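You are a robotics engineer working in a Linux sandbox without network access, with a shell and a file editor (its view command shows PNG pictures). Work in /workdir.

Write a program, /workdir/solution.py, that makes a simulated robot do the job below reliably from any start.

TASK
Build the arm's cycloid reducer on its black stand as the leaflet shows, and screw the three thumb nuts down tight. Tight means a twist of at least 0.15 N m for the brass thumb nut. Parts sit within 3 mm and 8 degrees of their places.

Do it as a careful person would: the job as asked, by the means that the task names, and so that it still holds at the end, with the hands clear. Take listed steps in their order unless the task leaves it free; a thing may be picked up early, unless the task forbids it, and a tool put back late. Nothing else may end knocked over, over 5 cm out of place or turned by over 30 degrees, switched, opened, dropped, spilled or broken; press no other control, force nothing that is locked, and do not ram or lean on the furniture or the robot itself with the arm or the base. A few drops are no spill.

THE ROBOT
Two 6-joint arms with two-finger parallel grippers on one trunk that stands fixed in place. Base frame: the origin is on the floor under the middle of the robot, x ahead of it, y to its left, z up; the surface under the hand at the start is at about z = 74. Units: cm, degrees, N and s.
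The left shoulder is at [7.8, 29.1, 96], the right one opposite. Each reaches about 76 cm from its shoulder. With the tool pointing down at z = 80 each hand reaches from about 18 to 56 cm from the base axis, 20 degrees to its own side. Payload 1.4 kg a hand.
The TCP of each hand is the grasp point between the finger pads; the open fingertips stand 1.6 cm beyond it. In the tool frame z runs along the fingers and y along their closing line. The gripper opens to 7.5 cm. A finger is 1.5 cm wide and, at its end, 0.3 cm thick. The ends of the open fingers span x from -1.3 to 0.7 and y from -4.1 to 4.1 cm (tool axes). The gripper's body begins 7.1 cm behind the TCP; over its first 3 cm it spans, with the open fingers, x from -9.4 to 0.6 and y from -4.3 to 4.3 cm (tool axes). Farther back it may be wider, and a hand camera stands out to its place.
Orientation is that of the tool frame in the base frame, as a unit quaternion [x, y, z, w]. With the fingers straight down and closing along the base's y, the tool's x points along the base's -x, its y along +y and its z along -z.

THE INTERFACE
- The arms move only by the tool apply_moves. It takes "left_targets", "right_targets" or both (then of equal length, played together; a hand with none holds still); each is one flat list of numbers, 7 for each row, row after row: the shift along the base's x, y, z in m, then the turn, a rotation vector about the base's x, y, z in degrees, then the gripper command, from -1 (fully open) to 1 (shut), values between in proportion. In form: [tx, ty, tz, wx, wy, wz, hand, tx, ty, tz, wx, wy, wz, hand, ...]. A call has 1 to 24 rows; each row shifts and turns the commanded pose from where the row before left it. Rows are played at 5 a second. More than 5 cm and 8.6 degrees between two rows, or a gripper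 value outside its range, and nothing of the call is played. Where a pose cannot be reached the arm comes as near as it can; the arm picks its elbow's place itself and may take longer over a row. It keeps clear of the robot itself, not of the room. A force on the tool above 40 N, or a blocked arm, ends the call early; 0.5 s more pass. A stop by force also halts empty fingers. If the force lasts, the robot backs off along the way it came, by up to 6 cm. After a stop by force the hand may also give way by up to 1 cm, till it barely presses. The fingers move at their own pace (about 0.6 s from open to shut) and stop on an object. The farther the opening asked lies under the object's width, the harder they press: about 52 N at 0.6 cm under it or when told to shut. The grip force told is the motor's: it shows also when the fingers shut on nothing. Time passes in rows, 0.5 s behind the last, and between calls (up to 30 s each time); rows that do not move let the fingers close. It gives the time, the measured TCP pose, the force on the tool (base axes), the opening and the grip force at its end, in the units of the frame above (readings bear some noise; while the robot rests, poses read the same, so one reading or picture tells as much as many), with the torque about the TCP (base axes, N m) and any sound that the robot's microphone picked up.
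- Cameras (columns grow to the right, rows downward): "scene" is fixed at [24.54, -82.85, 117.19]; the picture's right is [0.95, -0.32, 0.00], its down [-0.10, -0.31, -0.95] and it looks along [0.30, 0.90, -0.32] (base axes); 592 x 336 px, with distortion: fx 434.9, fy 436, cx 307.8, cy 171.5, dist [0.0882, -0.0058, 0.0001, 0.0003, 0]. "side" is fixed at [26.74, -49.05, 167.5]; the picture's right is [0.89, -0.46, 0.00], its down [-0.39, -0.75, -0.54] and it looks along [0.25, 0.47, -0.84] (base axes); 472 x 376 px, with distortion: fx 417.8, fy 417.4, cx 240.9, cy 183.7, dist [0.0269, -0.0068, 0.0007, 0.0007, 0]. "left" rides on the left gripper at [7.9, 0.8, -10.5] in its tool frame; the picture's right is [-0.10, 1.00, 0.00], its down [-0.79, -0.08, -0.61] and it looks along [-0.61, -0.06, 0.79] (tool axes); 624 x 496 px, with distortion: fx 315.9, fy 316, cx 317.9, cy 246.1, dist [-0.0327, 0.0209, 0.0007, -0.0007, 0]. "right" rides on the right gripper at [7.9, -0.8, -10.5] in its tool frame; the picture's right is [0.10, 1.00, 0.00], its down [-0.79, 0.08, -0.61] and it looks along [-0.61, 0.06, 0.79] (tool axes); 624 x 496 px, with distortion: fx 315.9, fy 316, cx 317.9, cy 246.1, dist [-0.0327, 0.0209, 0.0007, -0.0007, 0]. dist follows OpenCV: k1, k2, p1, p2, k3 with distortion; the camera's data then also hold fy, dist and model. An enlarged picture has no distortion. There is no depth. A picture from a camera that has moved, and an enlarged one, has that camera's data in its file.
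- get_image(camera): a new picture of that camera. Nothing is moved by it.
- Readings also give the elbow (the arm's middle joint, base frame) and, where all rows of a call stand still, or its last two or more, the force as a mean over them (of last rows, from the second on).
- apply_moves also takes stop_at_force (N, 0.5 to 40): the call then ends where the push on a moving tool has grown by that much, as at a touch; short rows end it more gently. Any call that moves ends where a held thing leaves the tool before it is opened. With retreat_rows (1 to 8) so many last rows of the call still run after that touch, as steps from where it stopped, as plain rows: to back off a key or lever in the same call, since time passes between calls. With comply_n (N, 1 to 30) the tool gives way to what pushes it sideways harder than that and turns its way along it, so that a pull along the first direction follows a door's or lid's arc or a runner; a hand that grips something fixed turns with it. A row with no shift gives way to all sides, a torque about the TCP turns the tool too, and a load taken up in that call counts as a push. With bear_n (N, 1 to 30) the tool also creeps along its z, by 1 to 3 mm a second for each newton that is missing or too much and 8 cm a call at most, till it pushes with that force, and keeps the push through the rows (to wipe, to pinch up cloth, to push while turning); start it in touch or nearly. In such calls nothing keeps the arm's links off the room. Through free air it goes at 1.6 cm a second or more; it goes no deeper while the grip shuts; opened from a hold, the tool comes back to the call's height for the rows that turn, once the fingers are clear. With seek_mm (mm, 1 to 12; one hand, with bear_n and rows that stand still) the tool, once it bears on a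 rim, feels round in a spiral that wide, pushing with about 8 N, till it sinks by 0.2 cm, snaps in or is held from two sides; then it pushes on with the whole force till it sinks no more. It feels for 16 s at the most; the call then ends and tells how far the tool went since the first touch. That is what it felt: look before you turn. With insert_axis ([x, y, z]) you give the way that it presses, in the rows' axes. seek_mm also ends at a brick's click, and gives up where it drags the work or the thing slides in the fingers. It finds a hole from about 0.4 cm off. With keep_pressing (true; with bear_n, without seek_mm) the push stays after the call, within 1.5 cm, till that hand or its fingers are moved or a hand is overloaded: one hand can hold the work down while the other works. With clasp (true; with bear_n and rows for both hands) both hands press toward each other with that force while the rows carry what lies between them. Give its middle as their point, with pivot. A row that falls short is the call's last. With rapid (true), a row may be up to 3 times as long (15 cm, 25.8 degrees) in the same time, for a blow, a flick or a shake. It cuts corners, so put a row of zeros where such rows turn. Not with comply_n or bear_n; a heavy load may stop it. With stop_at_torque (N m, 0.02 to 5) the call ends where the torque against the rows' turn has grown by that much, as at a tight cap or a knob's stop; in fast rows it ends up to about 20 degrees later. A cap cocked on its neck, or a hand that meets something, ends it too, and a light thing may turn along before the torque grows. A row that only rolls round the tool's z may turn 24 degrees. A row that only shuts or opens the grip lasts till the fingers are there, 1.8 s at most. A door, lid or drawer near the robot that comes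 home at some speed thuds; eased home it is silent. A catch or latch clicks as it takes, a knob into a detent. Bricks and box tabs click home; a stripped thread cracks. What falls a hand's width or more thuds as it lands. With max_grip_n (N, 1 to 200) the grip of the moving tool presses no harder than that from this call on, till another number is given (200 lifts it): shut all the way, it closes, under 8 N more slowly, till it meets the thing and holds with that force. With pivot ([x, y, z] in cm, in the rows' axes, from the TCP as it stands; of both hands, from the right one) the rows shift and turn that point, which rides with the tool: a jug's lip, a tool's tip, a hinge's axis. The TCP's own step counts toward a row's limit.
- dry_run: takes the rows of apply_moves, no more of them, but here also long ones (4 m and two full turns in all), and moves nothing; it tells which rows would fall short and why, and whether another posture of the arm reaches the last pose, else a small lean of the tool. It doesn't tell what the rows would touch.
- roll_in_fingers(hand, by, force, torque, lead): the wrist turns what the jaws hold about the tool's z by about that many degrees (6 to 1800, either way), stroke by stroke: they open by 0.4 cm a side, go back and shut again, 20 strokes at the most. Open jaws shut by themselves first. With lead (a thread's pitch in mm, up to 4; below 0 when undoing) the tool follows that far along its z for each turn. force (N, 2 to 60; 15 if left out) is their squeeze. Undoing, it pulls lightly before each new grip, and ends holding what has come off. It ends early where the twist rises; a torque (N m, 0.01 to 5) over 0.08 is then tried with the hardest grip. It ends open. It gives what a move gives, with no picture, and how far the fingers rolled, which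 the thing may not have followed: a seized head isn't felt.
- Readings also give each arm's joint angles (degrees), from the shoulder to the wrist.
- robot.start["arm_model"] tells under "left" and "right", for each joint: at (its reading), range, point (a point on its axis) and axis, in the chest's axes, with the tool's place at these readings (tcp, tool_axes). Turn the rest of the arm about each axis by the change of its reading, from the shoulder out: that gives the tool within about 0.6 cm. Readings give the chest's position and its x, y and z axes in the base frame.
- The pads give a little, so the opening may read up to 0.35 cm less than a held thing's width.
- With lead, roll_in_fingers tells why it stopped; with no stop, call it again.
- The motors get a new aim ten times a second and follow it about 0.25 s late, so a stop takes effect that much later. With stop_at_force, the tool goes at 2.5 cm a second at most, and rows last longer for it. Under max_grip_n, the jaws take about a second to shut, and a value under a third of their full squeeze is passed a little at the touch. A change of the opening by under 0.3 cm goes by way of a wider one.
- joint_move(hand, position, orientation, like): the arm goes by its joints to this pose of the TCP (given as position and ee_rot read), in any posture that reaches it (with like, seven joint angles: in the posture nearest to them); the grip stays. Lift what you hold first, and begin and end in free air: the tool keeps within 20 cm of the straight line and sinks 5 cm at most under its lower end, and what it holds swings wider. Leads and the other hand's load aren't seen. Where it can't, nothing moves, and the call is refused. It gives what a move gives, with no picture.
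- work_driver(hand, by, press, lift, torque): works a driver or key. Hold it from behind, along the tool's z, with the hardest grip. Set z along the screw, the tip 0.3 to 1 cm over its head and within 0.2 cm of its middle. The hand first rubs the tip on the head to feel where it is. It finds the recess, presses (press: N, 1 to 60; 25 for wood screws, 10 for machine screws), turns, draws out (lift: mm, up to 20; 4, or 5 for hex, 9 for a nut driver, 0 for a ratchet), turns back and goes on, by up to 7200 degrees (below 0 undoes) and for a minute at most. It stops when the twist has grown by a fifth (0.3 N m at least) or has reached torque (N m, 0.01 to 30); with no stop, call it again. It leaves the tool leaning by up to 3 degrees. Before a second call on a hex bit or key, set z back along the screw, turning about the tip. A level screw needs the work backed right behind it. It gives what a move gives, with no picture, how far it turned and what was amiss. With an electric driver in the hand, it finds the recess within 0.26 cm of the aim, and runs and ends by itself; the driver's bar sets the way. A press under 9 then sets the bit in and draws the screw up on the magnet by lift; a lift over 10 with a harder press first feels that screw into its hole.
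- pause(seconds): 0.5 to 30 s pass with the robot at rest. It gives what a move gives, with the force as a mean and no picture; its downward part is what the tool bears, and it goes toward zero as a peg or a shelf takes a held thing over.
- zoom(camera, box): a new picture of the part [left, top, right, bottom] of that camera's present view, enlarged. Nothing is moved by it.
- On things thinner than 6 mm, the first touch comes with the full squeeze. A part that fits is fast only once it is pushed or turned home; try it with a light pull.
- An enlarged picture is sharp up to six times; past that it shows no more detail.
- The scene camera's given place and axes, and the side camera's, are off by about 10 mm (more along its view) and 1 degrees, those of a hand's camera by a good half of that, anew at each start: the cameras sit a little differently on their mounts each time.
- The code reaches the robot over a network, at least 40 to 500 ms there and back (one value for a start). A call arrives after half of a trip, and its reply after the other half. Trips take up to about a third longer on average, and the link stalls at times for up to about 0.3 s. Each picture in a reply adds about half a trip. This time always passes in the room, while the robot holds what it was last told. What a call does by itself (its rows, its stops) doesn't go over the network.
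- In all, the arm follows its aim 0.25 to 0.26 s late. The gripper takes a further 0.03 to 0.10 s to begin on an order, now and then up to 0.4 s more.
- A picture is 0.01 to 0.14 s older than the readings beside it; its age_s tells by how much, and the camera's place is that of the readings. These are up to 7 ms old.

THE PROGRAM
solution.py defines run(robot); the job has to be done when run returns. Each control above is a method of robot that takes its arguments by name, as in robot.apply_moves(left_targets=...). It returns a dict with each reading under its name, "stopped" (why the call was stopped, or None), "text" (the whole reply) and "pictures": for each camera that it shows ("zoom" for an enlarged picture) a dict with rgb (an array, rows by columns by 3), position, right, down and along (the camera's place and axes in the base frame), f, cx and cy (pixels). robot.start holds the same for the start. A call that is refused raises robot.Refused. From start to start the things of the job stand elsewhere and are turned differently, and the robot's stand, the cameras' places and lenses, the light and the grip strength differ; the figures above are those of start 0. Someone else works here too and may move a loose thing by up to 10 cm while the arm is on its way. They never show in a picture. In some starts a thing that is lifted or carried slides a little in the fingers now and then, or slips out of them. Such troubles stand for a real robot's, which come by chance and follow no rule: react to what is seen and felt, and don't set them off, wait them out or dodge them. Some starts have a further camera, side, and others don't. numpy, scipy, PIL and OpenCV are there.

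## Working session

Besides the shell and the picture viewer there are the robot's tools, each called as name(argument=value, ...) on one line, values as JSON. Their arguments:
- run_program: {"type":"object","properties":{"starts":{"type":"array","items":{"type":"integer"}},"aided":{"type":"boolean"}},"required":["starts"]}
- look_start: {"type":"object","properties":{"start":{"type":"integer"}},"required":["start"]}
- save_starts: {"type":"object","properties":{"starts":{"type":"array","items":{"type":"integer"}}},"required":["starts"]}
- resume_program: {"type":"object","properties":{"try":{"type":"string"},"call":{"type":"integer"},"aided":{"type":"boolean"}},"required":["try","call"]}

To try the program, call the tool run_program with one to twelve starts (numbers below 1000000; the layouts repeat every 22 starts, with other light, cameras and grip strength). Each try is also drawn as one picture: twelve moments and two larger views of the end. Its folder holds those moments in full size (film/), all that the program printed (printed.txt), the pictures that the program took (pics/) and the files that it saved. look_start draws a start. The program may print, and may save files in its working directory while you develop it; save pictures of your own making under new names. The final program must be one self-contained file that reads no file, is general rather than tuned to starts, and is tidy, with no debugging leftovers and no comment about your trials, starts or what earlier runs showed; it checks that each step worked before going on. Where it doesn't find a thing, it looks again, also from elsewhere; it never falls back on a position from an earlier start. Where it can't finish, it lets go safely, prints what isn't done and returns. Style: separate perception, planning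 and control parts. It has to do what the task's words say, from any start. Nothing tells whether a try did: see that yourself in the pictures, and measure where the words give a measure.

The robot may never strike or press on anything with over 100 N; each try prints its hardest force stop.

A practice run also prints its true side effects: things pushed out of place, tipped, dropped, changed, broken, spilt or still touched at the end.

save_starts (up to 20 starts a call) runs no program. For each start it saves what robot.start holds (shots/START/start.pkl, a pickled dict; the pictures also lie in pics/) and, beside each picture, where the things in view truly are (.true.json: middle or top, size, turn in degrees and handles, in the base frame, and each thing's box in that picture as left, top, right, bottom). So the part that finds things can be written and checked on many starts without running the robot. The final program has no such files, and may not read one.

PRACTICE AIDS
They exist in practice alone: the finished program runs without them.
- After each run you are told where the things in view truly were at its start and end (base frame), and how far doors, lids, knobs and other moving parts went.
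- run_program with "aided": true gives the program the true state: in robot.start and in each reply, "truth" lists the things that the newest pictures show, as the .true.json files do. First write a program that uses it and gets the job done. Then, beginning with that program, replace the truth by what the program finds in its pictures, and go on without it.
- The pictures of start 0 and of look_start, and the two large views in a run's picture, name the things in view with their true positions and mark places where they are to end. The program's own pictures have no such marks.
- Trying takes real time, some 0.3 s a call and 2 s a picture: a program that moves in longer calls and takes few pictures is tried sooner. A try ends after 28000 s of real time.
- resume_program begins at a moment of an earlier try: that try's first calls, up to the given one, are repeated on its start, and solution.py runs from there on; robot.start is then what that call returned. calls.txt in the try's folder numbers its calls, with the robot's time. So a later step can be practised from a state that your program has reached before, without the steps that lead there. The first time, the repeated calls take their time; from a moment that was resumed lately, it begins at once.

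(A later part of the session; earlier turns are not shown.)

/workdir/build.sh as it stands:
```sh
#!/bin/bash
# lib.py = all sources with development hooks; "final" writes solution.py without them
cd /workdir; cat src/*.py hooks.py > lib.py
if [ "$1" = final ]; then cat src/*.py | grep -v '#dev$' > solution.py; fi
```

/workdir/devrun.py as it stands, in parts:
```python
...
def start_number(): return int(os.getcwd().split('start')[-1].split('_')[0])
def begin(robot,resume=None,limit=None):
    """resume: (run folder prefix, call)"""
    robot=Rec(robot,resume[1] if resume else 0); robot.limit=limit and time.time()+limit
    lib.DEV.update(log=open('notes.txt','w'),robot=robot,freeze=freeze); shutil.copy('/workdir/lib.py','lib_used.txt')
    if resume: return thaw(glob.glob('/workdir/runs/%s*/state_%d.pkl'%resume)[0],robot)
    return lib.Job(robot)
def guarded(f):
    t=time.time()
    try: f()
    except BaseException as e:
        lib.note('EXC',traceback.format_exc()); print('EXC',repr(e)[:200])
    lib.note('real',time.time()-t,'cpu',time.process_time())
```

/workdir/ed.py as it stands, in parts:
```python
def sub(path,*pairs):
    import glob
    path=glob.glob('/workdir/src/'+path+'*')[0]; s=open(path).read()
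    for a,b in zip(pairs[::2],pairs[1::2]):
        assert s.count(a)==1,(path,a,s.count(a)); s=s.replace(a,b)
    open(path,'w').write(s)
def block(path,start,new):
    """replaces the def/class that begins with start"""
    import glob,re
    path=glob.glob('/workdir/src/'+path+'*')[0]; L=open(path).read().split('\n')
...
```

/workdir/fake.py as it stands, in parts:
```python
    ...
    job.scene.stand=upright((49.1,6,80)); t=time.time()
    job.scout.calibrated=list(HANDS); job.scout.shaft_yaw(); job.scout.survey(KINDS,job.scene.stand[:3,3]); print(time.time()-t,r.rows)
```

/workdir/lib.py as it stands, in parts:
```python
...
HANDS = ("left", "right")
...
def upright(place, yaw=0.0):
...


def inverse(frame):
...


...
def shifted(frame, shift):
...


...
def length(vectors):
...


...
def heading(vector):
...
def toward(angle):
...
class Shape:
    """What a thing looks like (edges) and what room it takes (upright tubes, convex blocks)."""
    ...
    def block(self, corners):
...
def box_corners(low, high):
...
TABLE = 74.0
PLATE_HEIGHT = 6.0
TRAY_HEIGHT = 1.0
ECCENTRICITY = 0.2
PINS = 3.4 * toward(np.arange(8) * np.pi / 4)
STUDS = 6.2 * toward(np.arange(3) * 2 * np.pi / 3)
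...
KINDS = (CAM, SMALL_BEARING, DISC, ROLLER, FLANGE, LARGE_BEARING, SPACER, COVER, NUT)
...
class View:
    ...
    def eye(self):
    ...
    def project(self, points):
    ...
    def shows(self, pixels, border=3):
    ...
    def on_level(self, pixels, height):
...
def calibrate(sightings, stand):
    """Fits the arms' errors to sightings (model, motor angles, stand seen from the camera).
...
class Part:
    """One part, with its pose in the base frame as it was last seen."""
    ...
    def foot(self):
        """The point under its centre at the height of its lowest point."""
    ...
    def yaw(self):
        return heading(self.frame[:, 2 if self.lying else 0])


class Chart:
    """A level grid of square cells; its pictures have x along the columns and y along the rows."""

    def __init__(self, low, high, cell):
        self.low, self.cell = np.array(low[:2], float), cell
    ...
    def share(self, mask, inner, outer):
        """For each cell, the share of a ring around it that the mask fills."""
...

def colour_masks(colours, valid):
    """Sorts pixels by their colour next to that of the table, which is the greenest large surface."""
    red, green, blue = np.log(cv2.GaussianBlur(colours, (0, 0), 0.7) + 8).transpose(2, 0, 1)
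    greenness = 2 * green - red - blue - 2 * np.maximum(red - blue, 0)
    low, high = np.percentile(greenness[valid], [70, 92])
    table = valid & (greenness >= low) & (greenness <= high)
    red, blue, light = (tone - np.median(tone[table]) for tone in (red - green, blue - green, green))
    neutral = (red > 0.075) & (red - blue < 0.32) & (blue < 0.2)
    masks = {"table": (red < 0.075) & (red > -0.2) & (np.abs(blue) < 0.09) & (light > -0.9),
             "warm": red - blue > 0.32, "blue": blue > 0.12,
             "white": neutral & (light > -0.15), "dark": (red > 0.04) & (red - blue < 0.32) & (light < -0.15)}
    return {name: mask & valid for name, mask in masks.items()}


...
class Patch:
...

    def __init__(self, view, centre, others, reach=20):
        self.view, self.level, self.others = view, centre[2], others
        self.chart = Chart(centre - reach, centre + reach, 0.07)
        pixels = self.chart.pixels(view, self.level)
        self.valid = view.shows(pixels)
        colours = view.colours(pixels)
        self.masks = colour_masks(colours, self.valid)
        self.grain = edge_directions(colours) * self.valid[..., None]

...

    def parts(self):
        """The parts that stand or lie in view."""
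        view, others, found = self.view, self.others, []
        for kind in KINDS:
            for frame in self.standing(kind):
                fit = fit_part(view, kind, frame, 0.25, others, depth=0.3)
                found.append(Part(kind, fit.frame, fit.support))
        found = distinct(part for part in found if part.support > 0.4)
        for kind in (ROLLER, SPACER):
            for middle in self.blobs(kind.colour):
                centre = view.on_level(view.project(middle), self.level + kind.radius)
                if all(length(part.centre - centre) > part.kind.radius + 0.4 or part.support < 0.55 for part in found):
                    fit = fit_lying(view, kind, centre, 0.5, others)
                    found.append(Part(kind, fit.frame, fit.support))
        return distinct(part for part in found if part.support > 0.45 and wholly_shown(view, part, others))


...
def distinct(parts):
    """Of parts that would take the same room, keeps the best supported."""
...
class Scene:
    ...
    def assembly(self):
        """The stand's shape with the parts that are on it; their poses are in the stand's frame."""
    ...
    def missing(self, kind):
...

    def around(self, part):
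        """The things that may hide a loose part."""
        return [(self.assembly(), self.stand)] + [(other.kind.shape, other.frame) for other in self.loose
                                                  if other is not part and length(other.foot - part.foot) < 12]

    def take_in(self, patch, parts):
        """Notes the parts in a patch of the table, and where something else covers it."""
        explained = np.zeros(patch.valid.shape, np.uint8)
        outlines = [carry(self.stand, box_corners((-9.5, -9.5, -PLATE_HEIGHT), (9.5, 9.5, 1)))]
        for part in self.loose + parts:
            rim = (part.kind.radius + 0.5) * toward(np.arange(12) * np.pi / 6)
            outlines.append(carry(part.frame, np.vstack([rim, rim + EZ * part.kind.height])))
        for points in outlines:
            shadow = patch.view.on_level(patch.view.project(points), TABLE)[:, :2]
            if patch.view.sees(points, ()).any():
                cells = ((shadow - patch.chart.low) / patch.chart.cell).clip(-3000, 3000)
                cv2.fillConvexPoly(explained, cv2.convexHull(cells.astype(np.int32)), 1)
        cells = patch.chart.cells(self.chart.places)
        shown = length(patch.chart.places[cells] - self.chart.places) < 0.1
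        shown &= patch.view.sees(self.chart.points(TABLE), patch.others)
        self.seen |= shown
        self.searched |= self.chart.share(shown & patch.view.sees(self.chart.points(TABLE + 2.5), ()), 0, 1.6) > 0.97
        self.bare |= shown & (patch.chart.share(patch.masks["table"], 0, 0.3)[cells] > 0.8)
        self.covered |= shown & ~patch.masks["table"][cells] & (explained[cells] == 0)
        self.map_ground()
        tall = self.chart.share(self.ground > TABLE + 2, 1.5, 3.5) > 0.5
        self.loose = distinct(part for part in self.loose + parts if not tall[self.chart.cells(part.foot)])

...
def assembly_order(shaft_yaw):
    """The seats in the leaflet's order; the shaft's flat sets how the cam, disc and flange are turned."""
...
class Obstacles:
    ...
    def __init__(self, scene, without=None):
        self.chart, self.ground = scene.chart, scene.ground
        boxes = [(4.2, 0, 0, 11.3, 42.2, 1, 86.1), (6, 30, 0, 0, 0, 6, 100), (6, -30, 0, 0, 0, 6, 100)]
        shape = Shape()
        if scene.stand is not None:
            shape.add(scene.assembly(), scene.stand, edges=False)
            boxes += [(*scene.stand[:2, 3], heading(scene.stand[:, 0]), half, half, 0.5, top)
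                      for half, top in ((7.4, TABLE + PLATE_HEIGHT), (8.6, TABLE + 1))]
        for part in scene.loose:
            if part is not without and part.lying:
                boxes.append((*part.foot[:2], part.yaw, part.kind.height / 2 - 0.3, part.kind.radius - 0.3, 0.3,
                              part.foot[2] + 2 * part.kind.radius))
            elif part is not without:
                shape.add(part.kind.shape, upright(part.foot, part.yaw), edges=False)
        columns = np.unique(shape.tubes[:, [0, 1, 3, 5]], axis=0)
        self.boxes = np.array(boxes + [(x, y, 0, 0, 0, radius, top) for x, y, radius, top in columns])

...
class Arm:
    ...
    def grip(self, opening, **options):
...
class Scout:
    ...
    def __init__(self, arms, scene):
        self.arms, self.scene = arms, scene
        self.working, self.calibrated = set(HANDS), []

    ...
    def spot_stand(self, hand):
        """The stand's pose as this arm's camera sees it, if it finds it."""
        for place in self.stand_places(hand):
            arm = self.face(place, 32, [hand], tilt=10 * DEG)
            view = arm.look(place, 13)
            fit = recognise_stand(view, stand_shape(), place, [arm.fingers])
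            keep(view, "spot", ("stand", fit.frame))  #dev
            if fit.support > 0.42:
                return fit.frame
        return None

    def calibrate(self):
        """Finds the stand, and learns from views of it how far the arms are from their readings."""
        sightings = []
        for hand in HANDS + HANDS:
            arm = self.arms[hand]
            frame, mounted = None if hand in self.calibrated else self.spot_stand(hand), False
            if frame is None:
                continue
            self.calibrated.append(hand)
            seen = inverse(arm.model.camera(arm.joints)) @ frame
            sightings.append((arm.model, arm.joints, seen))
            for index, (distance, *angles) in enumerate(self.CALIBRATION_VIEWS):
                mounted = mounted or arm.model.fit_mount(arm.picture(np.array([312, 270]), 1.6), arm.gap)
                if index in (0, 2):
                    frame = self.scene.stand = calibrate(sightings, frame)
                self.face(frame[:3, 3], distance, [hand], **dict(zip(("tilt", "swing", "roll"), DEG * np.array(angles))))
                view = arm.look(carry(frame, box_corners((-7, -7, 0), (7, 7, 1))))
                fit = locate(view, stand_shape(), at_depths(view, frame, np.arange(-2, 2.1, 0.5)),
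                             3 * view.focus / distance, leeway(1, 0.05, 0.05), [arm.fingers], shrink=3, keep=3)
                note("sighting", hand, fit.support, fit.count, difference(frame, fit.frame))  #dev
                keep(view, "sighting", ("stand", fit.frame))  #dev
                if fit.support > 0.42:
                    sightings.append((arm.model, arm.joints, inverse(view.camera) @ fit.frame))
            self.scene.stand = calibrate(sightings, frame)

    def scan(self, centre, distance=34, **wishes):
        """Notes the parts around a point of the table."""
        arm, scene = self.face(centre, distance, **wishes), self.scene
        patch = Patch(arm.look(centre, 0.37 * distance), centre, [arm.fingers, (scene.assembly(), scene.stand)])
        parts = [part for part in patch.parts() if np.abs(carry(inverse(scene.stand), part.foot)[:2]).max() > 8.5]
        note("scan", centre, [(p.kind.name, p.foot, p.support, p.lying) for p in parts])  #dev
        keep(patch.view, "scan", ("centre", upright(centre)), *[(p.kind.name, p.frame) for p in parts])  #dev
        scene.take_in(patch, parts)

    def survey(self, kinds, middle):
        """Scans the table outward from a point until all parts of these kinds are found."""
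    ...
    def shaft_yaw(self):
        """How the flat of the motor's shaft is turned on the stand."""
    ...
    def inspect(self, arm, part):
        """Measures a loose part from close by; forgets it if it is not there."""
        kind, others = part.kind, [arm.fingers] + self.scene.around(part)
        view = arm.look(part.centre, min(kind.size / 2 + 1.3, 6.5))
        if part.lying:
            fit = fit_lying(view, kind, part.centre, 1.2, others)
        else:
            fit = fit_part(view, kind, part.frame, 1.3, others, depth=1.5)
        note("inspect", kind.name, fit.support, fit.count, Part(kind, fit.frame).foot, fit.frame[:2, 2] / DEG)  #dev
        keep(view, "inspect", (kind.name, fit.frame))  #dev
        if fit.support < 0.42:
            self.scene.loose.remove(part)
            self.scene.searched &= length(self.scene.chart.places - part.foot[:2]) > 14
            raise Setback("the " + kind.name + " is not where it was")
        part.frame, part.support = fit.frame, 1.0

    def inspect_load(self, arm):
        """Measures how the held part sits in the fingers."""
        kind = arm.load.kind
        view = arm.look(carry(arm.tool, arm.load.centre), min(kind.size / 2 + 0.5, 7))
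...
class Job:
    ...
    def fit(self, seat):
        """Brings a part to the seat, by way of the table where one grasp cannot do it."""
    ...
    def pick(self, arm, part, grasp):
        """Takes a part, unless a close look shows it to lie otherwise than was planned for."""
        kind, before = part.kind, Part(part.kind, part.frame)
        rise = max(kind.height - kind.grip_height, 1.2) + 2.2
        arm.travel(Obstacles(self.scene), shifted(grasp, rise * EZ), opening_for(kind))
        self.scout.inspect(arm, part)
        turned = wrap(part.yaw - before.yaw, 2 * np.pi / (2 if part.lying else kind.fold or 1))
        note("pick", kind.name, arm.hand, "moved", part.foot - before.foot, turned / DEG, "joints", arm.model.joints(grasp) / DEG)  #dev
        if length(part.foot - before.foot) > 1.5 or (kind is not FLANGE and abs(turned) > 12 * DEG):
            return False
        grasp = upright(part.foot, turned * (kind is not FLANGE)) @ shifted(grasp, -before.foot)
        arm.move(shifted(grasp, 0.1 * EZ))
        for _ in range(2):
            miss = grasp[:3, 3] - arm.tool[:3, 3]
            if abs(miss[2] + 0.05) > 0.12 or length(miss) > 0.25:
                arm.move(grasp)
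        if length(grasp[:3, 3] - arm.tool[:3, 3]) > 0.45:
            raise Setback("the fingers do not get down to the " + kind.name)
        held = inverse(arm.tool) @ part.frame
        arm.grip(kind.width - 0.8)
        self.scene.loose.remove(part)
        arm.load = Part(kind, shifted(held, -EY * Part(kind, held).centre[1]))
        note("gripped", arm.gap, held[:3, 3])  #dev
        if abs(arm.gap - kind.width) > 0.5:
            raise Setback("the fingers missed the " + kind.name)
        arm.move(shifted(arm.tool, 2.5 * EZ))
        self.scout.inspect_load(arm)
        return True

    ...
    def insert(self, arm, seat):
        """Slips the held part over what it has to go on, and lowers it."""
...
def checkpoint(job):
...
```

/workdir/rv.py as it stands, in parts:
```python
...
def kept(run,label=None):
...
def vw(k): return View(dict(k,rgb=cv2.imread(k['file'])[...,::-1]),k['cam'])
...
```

View /workdir/v/a.png

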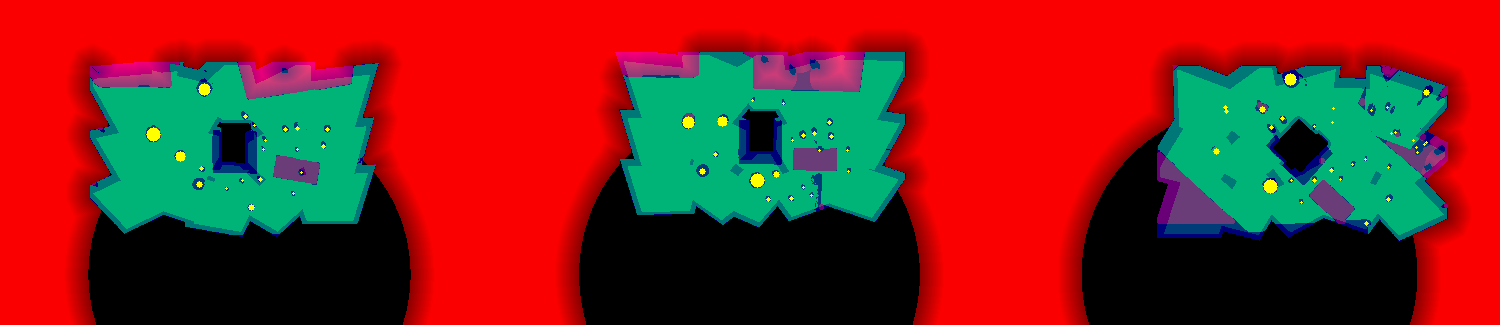

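```bash
cd /workdir; cat > t13.py <<'E'
from rv import *
for s in (1,6):
    o=[]
    for k in kept('012_start%d'%s):
        if k['label']=='sighting' and k['n']%3: continue
        c=cv2.GaussianBlur(vw(k).smooth,(0,0),1)
        red,green,blue=np.log(c+8).transpose(2,0,1); g=2*green-red-blue-2*np.maximum(red-blue,0)
        lo,hi=np.percentile(g,[75,92]); t=(g>lo)&(g<hi)
        o.append('%d:%.2f/%.2f/%.1f'%(k['n'],np.median((red-green)[t]),np.median((blue-green)[t]),np.median(green[t])))
    print(' '.join(o))
E
python t13.py; python rv.py 012_start6 scan 0.4
```

```text
2:-0.20/0.05/5.1 6:-0.22/0.06/5.0 9:-0.20/0.06/5.1 12:-0.23/0.06/5.1 15:-0.21/0.05/5.0 18:-0.21/0.05/5.0 21:-0.21/0.05/5.1 22:-0.19/0.05/5.1 23:-0.22/0.05/5.0 24:-0.22/0.05/5.1 25:-0.26/0.06/5.1 26:-0.25/0.06/4.9 27:-0.24/0.06/5.0 28:-0.22/0.05/5.1 29:-0.23/0.06/5.1 30:-0.24/0.06/5.1 31:-0.25/0.06/5.0 32:-0.22/0.06/5.1 33:-0.20/0.05/5.1 34:-0.19/0.05/5.1 35:-0.20/0.05/5.1 36:-0.24/0.06/5.1
2:-0.14/0.01/5.2 6:-0.14/0.01/5.2 9:-0.13/0.01/5.2 12:-0.14/-0.01/5.1 15:-0.10/-0.01/5.2 18:-0.14/-0.01/5.0 21:-0.13/-0.01/5.2 22:-0.14/-0.01/5.1 23:-0.15/-0.02/5.1 24:0.04/-0.02/5.3 25:-0.15/-0.01/5.1 26:-0.15/-0.01/5.1 27:-0.15/-0.01/5.0 28:-0.14/-0.01/5.1 29:-0.14/-0.01/5.2 30:-0.15/-0.01/5.1 31:-0.15/-0.01/5.0 32:-0.14/-0.01/5.2 33:-0.14/-0.02/5.1 34:-0.12/-0.01/5.2 35:-0.11/-0.01/5.2 36:-0.13/0.01/5.3
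```

View /workdir/v/a.png

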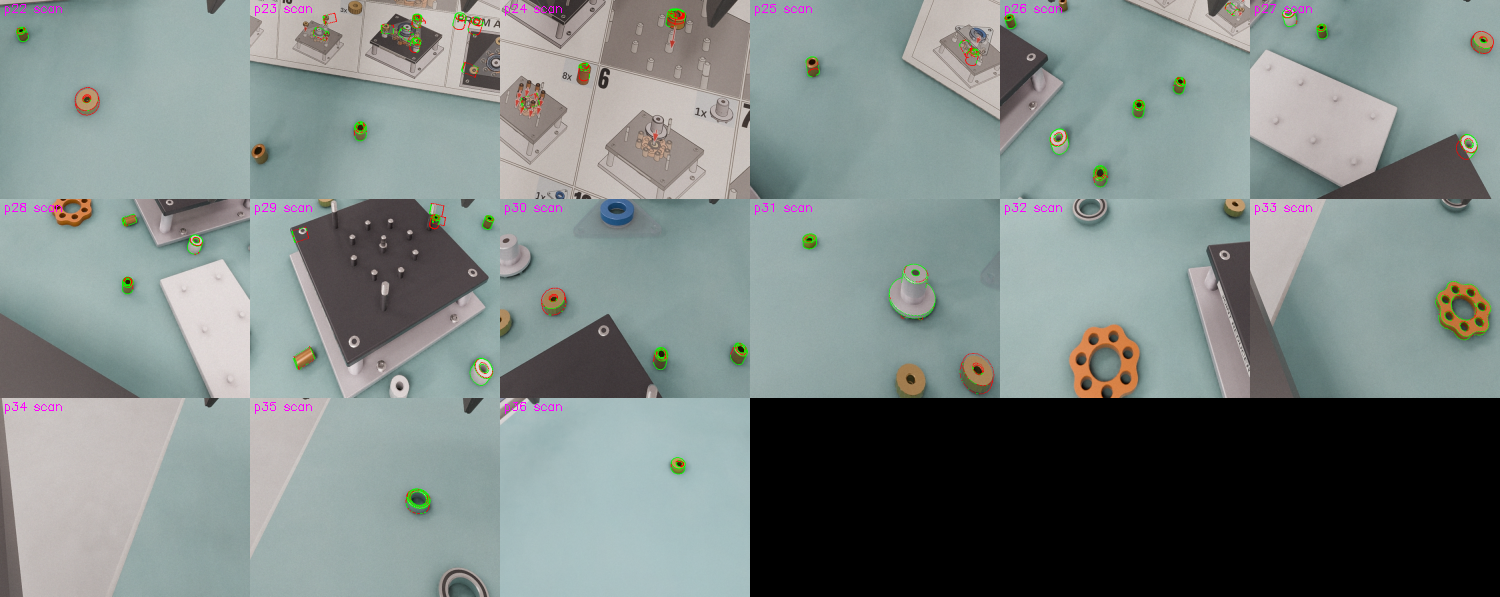

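```bash
cd /workdir; python - <<'E'
from ed import *
block('36','def colour_masks','''
def tones_of(colours):
    """Redness, blueness and lightness on a logarithmic scale."""
    red, green, blue = np.log(cv2.GaussianBlur(colours, (0, 0), 0.7) + 8).transpose(2, 0, 1)
    return np.dstack([red - green, blue - green, green])


def table_tone(tones):
    """The table is the greenest large surface."""
    red, blue, _ = tones.reshape(-1, 3).T
    greenness = -red - blue - 2 * np.maximum(red - blue, 0)
    low, high = np.percentile(greenness, [75, 92])
    return np.median(tones.reshape(-1, 3)[(greenness >= low) & (greenness <= high)], 0)


def colour_masks(colours, valid, usual=None):
    """Sorts pixels by their tone next to the table's; its usual tone stands in where too little of it shows."""
    tones = tones_of(colours)
    table = table_tone(tones[valid] if valid.any() else tones)
    if usual is not None and table[0] > usual[0] + 0.05:
        table = usual
    red, blue, light = (tones - table).transpose(2, 0, 1)
    neutral = (red > 0.075) & (red - blue < 0.32) & (blue < 0.2)
    masks = {"table": (red < 0.075) & (red > -0.2) & (np.abs(blue) < 0.09) & (light > -0.9),
             "warm": red - blue > 0.32, "blue": blue > 0.12,
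             "white": neutral & (light > -0.15), "dark": (red > 0.04) & (red - blue < 0.32) & (light < -0.15)}
    return {name: mask & valid for name, mask in masks.items()}
''')
sub('36','centre, others, reach=20','centre, others, tone, reach=20','colour_masks(colours, self.valid)','colour_masks(colours, self.valid, tone)',
'''                    found.append(Part(kind, fit.frame, fit.support))
        return distinct''','''                    found += self.coloured(Part(kind, fit.frame, fit.support))
        return distinct''',
'''    def parts(self):''','''    def coloured(self, part):
        """The part, if its middle has its kind's colour."""
        around = part.centre + 0.25 * toward(np.arange(8) * np.pi / 4)
        cells = self.chart.cells(self.view.on_level(self.view.project(around), self.level))
        return [part] if self.masks[part.kind.colour][cells].mean() > 0.6 else []

    def parts(self):''',
'''        self.loose = distinct(part for part in self.loose + parts if''','''        tray = self.chart.share(self.ground > TABLE, 1.5, 3) > 0.3
        for part in parts:
            part.settle(patch.view.eye, TABLE + TRAY_HEIGHT * tray[self.chart.cells(part.foot)])
        self.loose = distinct(part for part in self.loose + parts if''',
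'''        return heading(self.frame[:, 2 if self.lying else 0])
''','''        return heading(self.frame[:, 2 if self.lying else 0])

    def settle(self, eye, level):
        """Moves it along the line of sight till it rests on that level."""
        sight = self.centre - eye
        self.frame = shifted(self.frame, sight * (level - self.foot[2]) / sight[2])
''',"return [(self.assembly(), self.stand)] + [(other.kind.shape, other.frame) for other in self.loose\n                                                  if other is not part and length(other.foot - part.foot) < 12]",
"return self.fixtures() + [(other.kind.shape, other.frame) for other in self.loose\n                                  if other is not part and length(other.foot - part.foot) < 12]",
'''    def around(self''','''    def fixtures(self):
        return [(self.assembly(), self.stand), (Shape().block(box_corners(*BEAM)), np.eye(4))]

    def around(self''')
sub('25','ECCENTRICITY = 0.2\n','BEAM = np.array([[-8, -43.2, 80.3], [16.5, 43.2, 86.1]])  # the bar that carries the arms\nECCENTRICITY = 0.2\n')
sub('40','boxes = [(4.2, 0, 0, 11.3, 42.2, 1, 86.1), (6, 30, 0, 0, 0, 6, 100), (6, -30, 0, 0, 0, 6, 100)]',
'''boxes = [(*BEAM.mean(0)[:2], 0, *(BEAM[1] - BEAM[0])[:2] / 2 - 0.5, 0.5, BEAM[1, 2])]
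        boxes += [(6, y, 0, 0, 0, 6, 100) for y in (30, -30)]''')
sub('55','[arm.fingers, (scene.assembly(), scene.stand)])','[arm.fingers] + scene.fixtures(), self.tones[arm.hand])',
'self.working, self.calibrated = set(HANDS), []','self.working, self.calibrated, self.tones = set(HANDS), [], {}',
'''            sightings.append((arm.model, arm.joints, seen))
''','''            sightings.append((arm.model, arm.joints, seen))
            tones = []
''','''                if fit.support > 0.42:
                    sightings.append((arm.model, arm.joints, inverse(view.camera) @ fit.frame))
''','''                tones.append(table_tone(tones_of(view.smooth)))
                if fit.support > 0.42:
                    sightings.append((arm.model, arm.joints, inverse(view.camera) @ fit.frame))
            self.tones[hand] = np.median(tones, 0)
''',"        part.frame, part.support = fit.frame, 1.0\n",'''        part.frame, part.support = fit.frame, 1.0
        levels = TABLE + np.array([0, TRAY_HEIGHT, PLATE_HEIGHT])
        part.settle(view.eye, levels[np.abs(levels - part.foot[2]).argmin()])
        return Part(kind, fit.frame)
''')
sub('60','        self.scout.inspect(arm, part)\n','        seen = self.scout.inspect(arm, part)\n','upright(part.foot, turned *','upright(seen.foot, turned *','held = inverse(arm.tool) @ part.frame','held = inverse(arm.tool) @ seen.frame')
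E
./build.sh; cat > solution.py <<'E'
import sys; sys.path.insert(0,'/workdir')
from devrun import *
from lib import *
def run(robot):
    job=begin(robot,limit=900); s=start_number()
    def f():
        job.scout.calibrate(); checkpoint(job)
        job.yaw=job.scout.shaft_yaw(); job.scout.survey(KINDS,job.scene.stand[:3,3]); job.arms['left'].grip(7.5); checkpoint(job); print([job.scene.missing(k) for k in KINDS])
        S=assembly_order(job.yaw)
        for i in {0:[0,1,2,3],1:[3,4,13,14],7:[13,3,4,11],3:[0,1,2,11]}[s]: job.fit(S[i]); job.arms['left'].grip(job.arms['left'].opening); checkpoint(job)
    guarded(f)
E
sed -i 's/job.scout.calibrated=list(HANDS);/job.scout.calibrated=list(HANDS); job.scout.tones={h:np.array([-.2,0,5]) for h in HANDS};/' fake.py; python fake.py 2>&1 | grep -v glide | cut -c1-120 | tail -3
```

```text
scan (31.6 40.8 74) [[bronze roller (29.501 47.977 74.017) 0.469 True]]
scan (34.8 -30 74) [[bronze roller (34.549 -22.448 73.391) 0.461 True]]
28.19145154953003 789
```

run_program(starts=[0,1,3,7])

```text
start 0: the program ran to its end; ended at 294 s after 196 calls; force stops 0; side effects: none; picture: runs/013_start0/film.png
truly, at the start (base frame, cm): eccentric cam middle [41.4, 19.0, 74.5], turned 7.0 degrees; small red bearing middle [26.5, -0.8, 74.5], turned 127.0 degrees; lobed disc middle [55.3, 38.6, 74.5], turned -25.0 degrees; bronze roller middle [33.9, 9.0, 74.9], turned 54.0 degrees; bronze roller middle [49.7, -18.8, 74.9], turned -14.0 degrees; bronze roller middle [49.5, -5.4, 74.9], turned -179.0 degrees; bronze roller middle [32.0, -17.4, 74.9], turned -54.0 degrees; bronze roller middle [53.7, -6.0, 74.9], turned -45.0 degrees; bronze roller middle [40.2, -20.6, 75.9], turned -166.0 degrees; bronze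 roller middle [36.8, 3.1, 74.9], turned 52.0 degrees; bronze roller middle [59.0, -1.7, 74.9], turned -89.0 degrees; output flange middle [35.5, 20.1, 76.1], turned 113.0 degrees; large black bearing middle [46.6, 27.7, 74.5], turned -23.0 degrees; reducer cover middle [72.4, 19.7, 75.0], turned 25.0 degrees; white spacer middle [51.5, -29.3, 74.9], turned -133.0 degrees; white spacer middle [58.6, -18.6, 74.9], turned 95.0 degrees
truly, at the end (base frame, cm): eccentric cam middle [48.5, 5.8, 80.7], turned -96.0 degrees; small red bearing middle [48.4, 5.8, 80.7], turned 155.0 degrees; lobed disc middle [48.4, 5.9, 80.7], turned -93.0 degrees; bronze roller middle [33.9, 9.0, 74.9], turned 54.0 degrees; bronze roller middle [49.7, -18.8, 74.9], turned -14.0 degrees; bronze roller middle [49.5, -5.4, 74.9], turned -179.0 degrees; bronze roller middle [32.0, -17.4, 74.9], turned -54.0 degrees; bronze roller middle [53.7, -6.0, 74.9], turned -45.0 degrees; bronze roller middle [40.2, -20.6, 75.9], turned -166.0 degrees; bronze roller middle [48.5, 9.4, 81.1], turned 64.0 degrees; bronze roller middle [59.0, -1.7, 74.9], turned -89.0 degrees; output flange middle [35.5, 20.1, 76.1], turned 113.0 degrees; large black bearing middle [46.6, 27.7, 74.5], turned -23.0 degrees; reducer cover middle [72.4, 19.7, 75.0], turned 25.0 degrees; white spacer middle [51.5, -29.3, 74.9], turned -133.0 degrees; white spacer middle [58.6, -18.6, 74.9], turned 95.0 degrees
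[0, 0, 0, 0, 0, 0, 0, 0, 0]

start 1: the program ran to its end; ended at 201 s after 125 calls; force stops 0; side effects: cyc spacer is still touched; picture: runs/013_start1/film.png
truly, at the start (base frame, cm): eccentric cam middle [48.5, 13.7, 74.5], turned 53.0 degrees; small red bearing middle [41.2, -10.4, 74.5], turned 100.0 degrees; lobed disc middle [38.4, -2.9, 74.5], turned 20.0 degrees; bronze roller middle [51.1, -38.8, 74.9], turned -123.0 degrees; bronze roller middle [54.6, -16.6, 74.9], turned 21.0 degrees; bronze roller middle [70.2, -0.9, 74.9], turned 66.0 degrees; bronze roller middle [32.8, -24.6, 74.9], turned 47.0 degrees; bronze roller middle [42.9, -39.2, 74.9], turned -173.0 degrees; bronze roller middle [35.8, -21.2, 74.9], turned 4.0 degrees; bronze roller middle [68.8, -13.1, 74.9], turned -16.0 degrees; bronze roller middle [50.6, -27.6, 75.9], turned 135.0 degrees; output flange middle [41.9, 19.0, 76.1], turned -141.0 degrees; large black bearing middle [61.9, 11.2, 74.5], turned -9.0 degrees; reducer cover middle [62.5, 24.3, 75.0], turned -116.0 degrees; white spacer middle [31.4, -16.6, 74.9], turned -175.0 degrees; white spacer middle [30.9, -7.6, 74.9], turned 98.0 degrees
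truly, at the end (base frame, cm): eccentric cam middle [48.5, 13.7, 74.5], turned 53.0 degrees; small red bearing middle [41.2, -10.4, 74.5], turned 100.0 degrees; lobed disc middle [38.4, -2.9, 74.5], turned 20.0 degrees; bronze roller middle [51.1, -38.8, 74.9], turned -123.0 degrees; bronze roller middle [53.5, -7.4, 81.1], turned 33.0 degrees; bronze roller middle [70.2, -0.9, 74.9], turned 66.0 degrees; bronze roller middle [32.8, -24.6, 74.9], turned 47.0 degrees; bronze roller middle [42.9, -39.2, 74.9], turned -173.0 degrees; bronze roller middle [53.5, -0.6, 81.1], turned 18.0 degrees; bronze roller middle [68.8, -13.1, 74.9], turned -16.0 degrees; bronze roller middle [50.6, -27.6, 75.9], turned 135.0 degrees; output flange middle [41.9, 19.0, 76.1], turned -141.0 degrees; large black bearing middle [61.9, 11.2, 74.5], turned -9.0 degrees; reducer cover middle [62.5, 24.3, 75.0], turned -116.0 degrees; white spacer middle [31.4, -16.6, 74.9], turned -175.0 degrees; white spacer middle [30.9, -7.6, 74.9], turned 98.0 degrees
[0, 0, 0, -1, 0, 0, 0, 0, 0]
EXC Setback('the stand is not seen well')

start 3: the program ran to its end; ended at 321 s after 220 calls; force stops 0; side effects: none; picture: runs/013_start3/film.png
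truly, at the start (base frame, cm): eccentric cam middle [47.0, 32.3, 74.5], turned -167.0 degrees; small red bearing middle [42.8, 28.3, 74.5], turned -96.0 degrees; lobed disc middle [32.4, 36.7, 74.5], turned -171.0 degrees; bronze roller middle [54.5, -23.4, 74.9], turned -104.0 degrees; bronze roller middle [24.0, -5.2, 74.9], turned 6.0 degrees; bronze roller middle [64.5, -5.4, 74.9], turned -100.0 degrees; bronze roller middle [60.0, -27.1, 74.9], turned -141.0 degrees; bronze roller middle [48.6, 22.9, 74.9], turned 63.0 degrees; bronze roller middle [47.1, -30.6, 74.9], turned 4.0 degrees; bronze roller middle [31.9, 12.0, 74.9], turned 83.0 degrees; bronze roller middle [35.0, -17.1, 74.9], turned 21.0 degrees; output flange middle [61.7, 13.3, 76.1], turned 166.0 degrees; large black bearing middle [35.7, 17.3, 74.5], turned 5.0 degrees; reducer cover middle [63.7, 26.5, 75.0], turned 139.0 degrees; white spacer middle [59.0, -15.9, 74.9], turned -18.0 degrees; white spacer middle [34.4, 1.1, 74.9], turned 81.0 degrees
truly, at the end (base frame, cm): eccentric cam middle [48.5, 5.8, 80.7], turned -89.0 degrees; small red bearing middle [48.5, 5.8, 80.7], turned -120.0 degrees; lobed disc middle [48.5, 5.8, 80.7], turned 167.0 degrees; bronze roller middle [54.5, -23.4, 74.9], turned -104.0 degrees; bronze roller middle [24.0, -5.2, 74.9], turned 6.0 degrees; bronze roller middle [64.5, -5.4, 74.9], turned -100.0 degrees; bronze roller middle [60.0, -27.1, 74.9], turned -141.0 degrees; bronze roller middle [48.6, 22.9, 74.9], turned 63.0 degrees; bronze roller middle [47.1, -30.6, 74.9], turned 4.0 degrees; bronze roller middle [31.9, 12.0, 74.9], turned 83.0 degrees; bronze roller middle [35.0, -17.1, 74.9], turned 21.0 degrees; output flange middle [48.5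, 6.0, 82.6], turned 167.0 degrees; large black bearing middle [35.7, 17.3, 74.5], turned 5.0 degrees; reducer cover middle [63.7, 26.5, 75.0], turned 139.0 degrees; white spacer middle [59.0, -15.9, 74.9], turned -18.0 degrees; white spacer middle [34.4, 1.1, 74.9], turned 81.0 degrees
[0, 0, 0, -3, 1, 0, -1, 0, 0]

start 7: the program ran to its end; ended at 261 s after 178 calls; force stops 0; side effects: none; picture: runs/013_start7/film.png
truly, at the start (base frame, cm): eccentric cam middle [6.5, 47.8, 74.5], turned -39.0 degrees; small red bearing middle [32.9, 60.3, 74.5], turned 136.0 degrees; lobed disc middle [20.7, 44.9, 74.5], turned -147.0 degrees; bronze roller middle [65.5, 22.6, 74.9], turned 68.0 degrees; bronze roller middle [60.0, 20.6, 75.9], turned -175.0 degrees; bronze roller middle [30.2, 18.1, 74.9], turned 104.0 degrees; bronze roller middle [60.3, 29.1, 74.9], turned 163.0 degrees; bronze roller middle [32.3, 10.2, 74.9], turned -4.0 degrees; bronze roller middle [30.7, 49.4, 74.9], turned -5.0 degrees; bronze roller middle [55.2, 16.4, 75.9], turned 60.0 degrees; bronze roller middle [46.3, 13.4, 74.9], turned 137.0 degrees; output flange middle [14.1, 52.3, 76.1], turned -67.0 degrees; large black bearing middle [47.8, 51.5, 74.5], turned 17.0 degrees; reducer cover middle [41.5, 66.9, 75.0], turned 60.0 degrees; white spacer middle [27.8, 14.5, 74.9], turned 160.0 degrees; white spacer middle [68.3, 27.6, 74.9], turned -79.0 degrees
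truly, at the end (base frame, cm): eccentric cam middle [6.5, 47.8, 74.5], turned -39.0 degrees; small red bearing middle [32.9, 60.3, 74.5], turned 136.0 degrees; lobed disc middle [20.7, 44.9, 74.5], turned -147.0 degrees; bronze roller middle [65.5, 22.6, 74.9], turned 68.0 degrees; bronze roller middle [60.0, 20.6, 75.9], turned -175.0 degrees; bronze roller middle [30.2, 18.1, 74.9], turned 104.0 degrees; bronze roller middle [60.3, 29.1, 74.9], turned 163.0 degrees; bronze roller middle [32.3, 10.2, 74.9], turned -4.0 degrees; bronze roller middle [30.7, 49.4, 74.9], turned -5.0 degrees; bronze roller middle [34.7, 40.9, 81.1], turned 101.0 degrees; bronze roller middle [39.5, 36.1, 81.1], turned 171.0 degrees; output flange middle [37.1, 38.5, 82.6], turned -94.0 degrees; large black bearing middle [47.8, 51.5, 74.5], turned 17.0 degrees; reducer cover middle [41.5, 66.9, 75.0], turned 60.0 degrees; white spacer middle [27.8, 14.5, 74.9], turned 160.0 degrees; white spacer middle [68.3, 27.6, 74.9], turned -79.0 degrees
[0, 0, 0, -1, 0, 0, 0, 0, 0]
```

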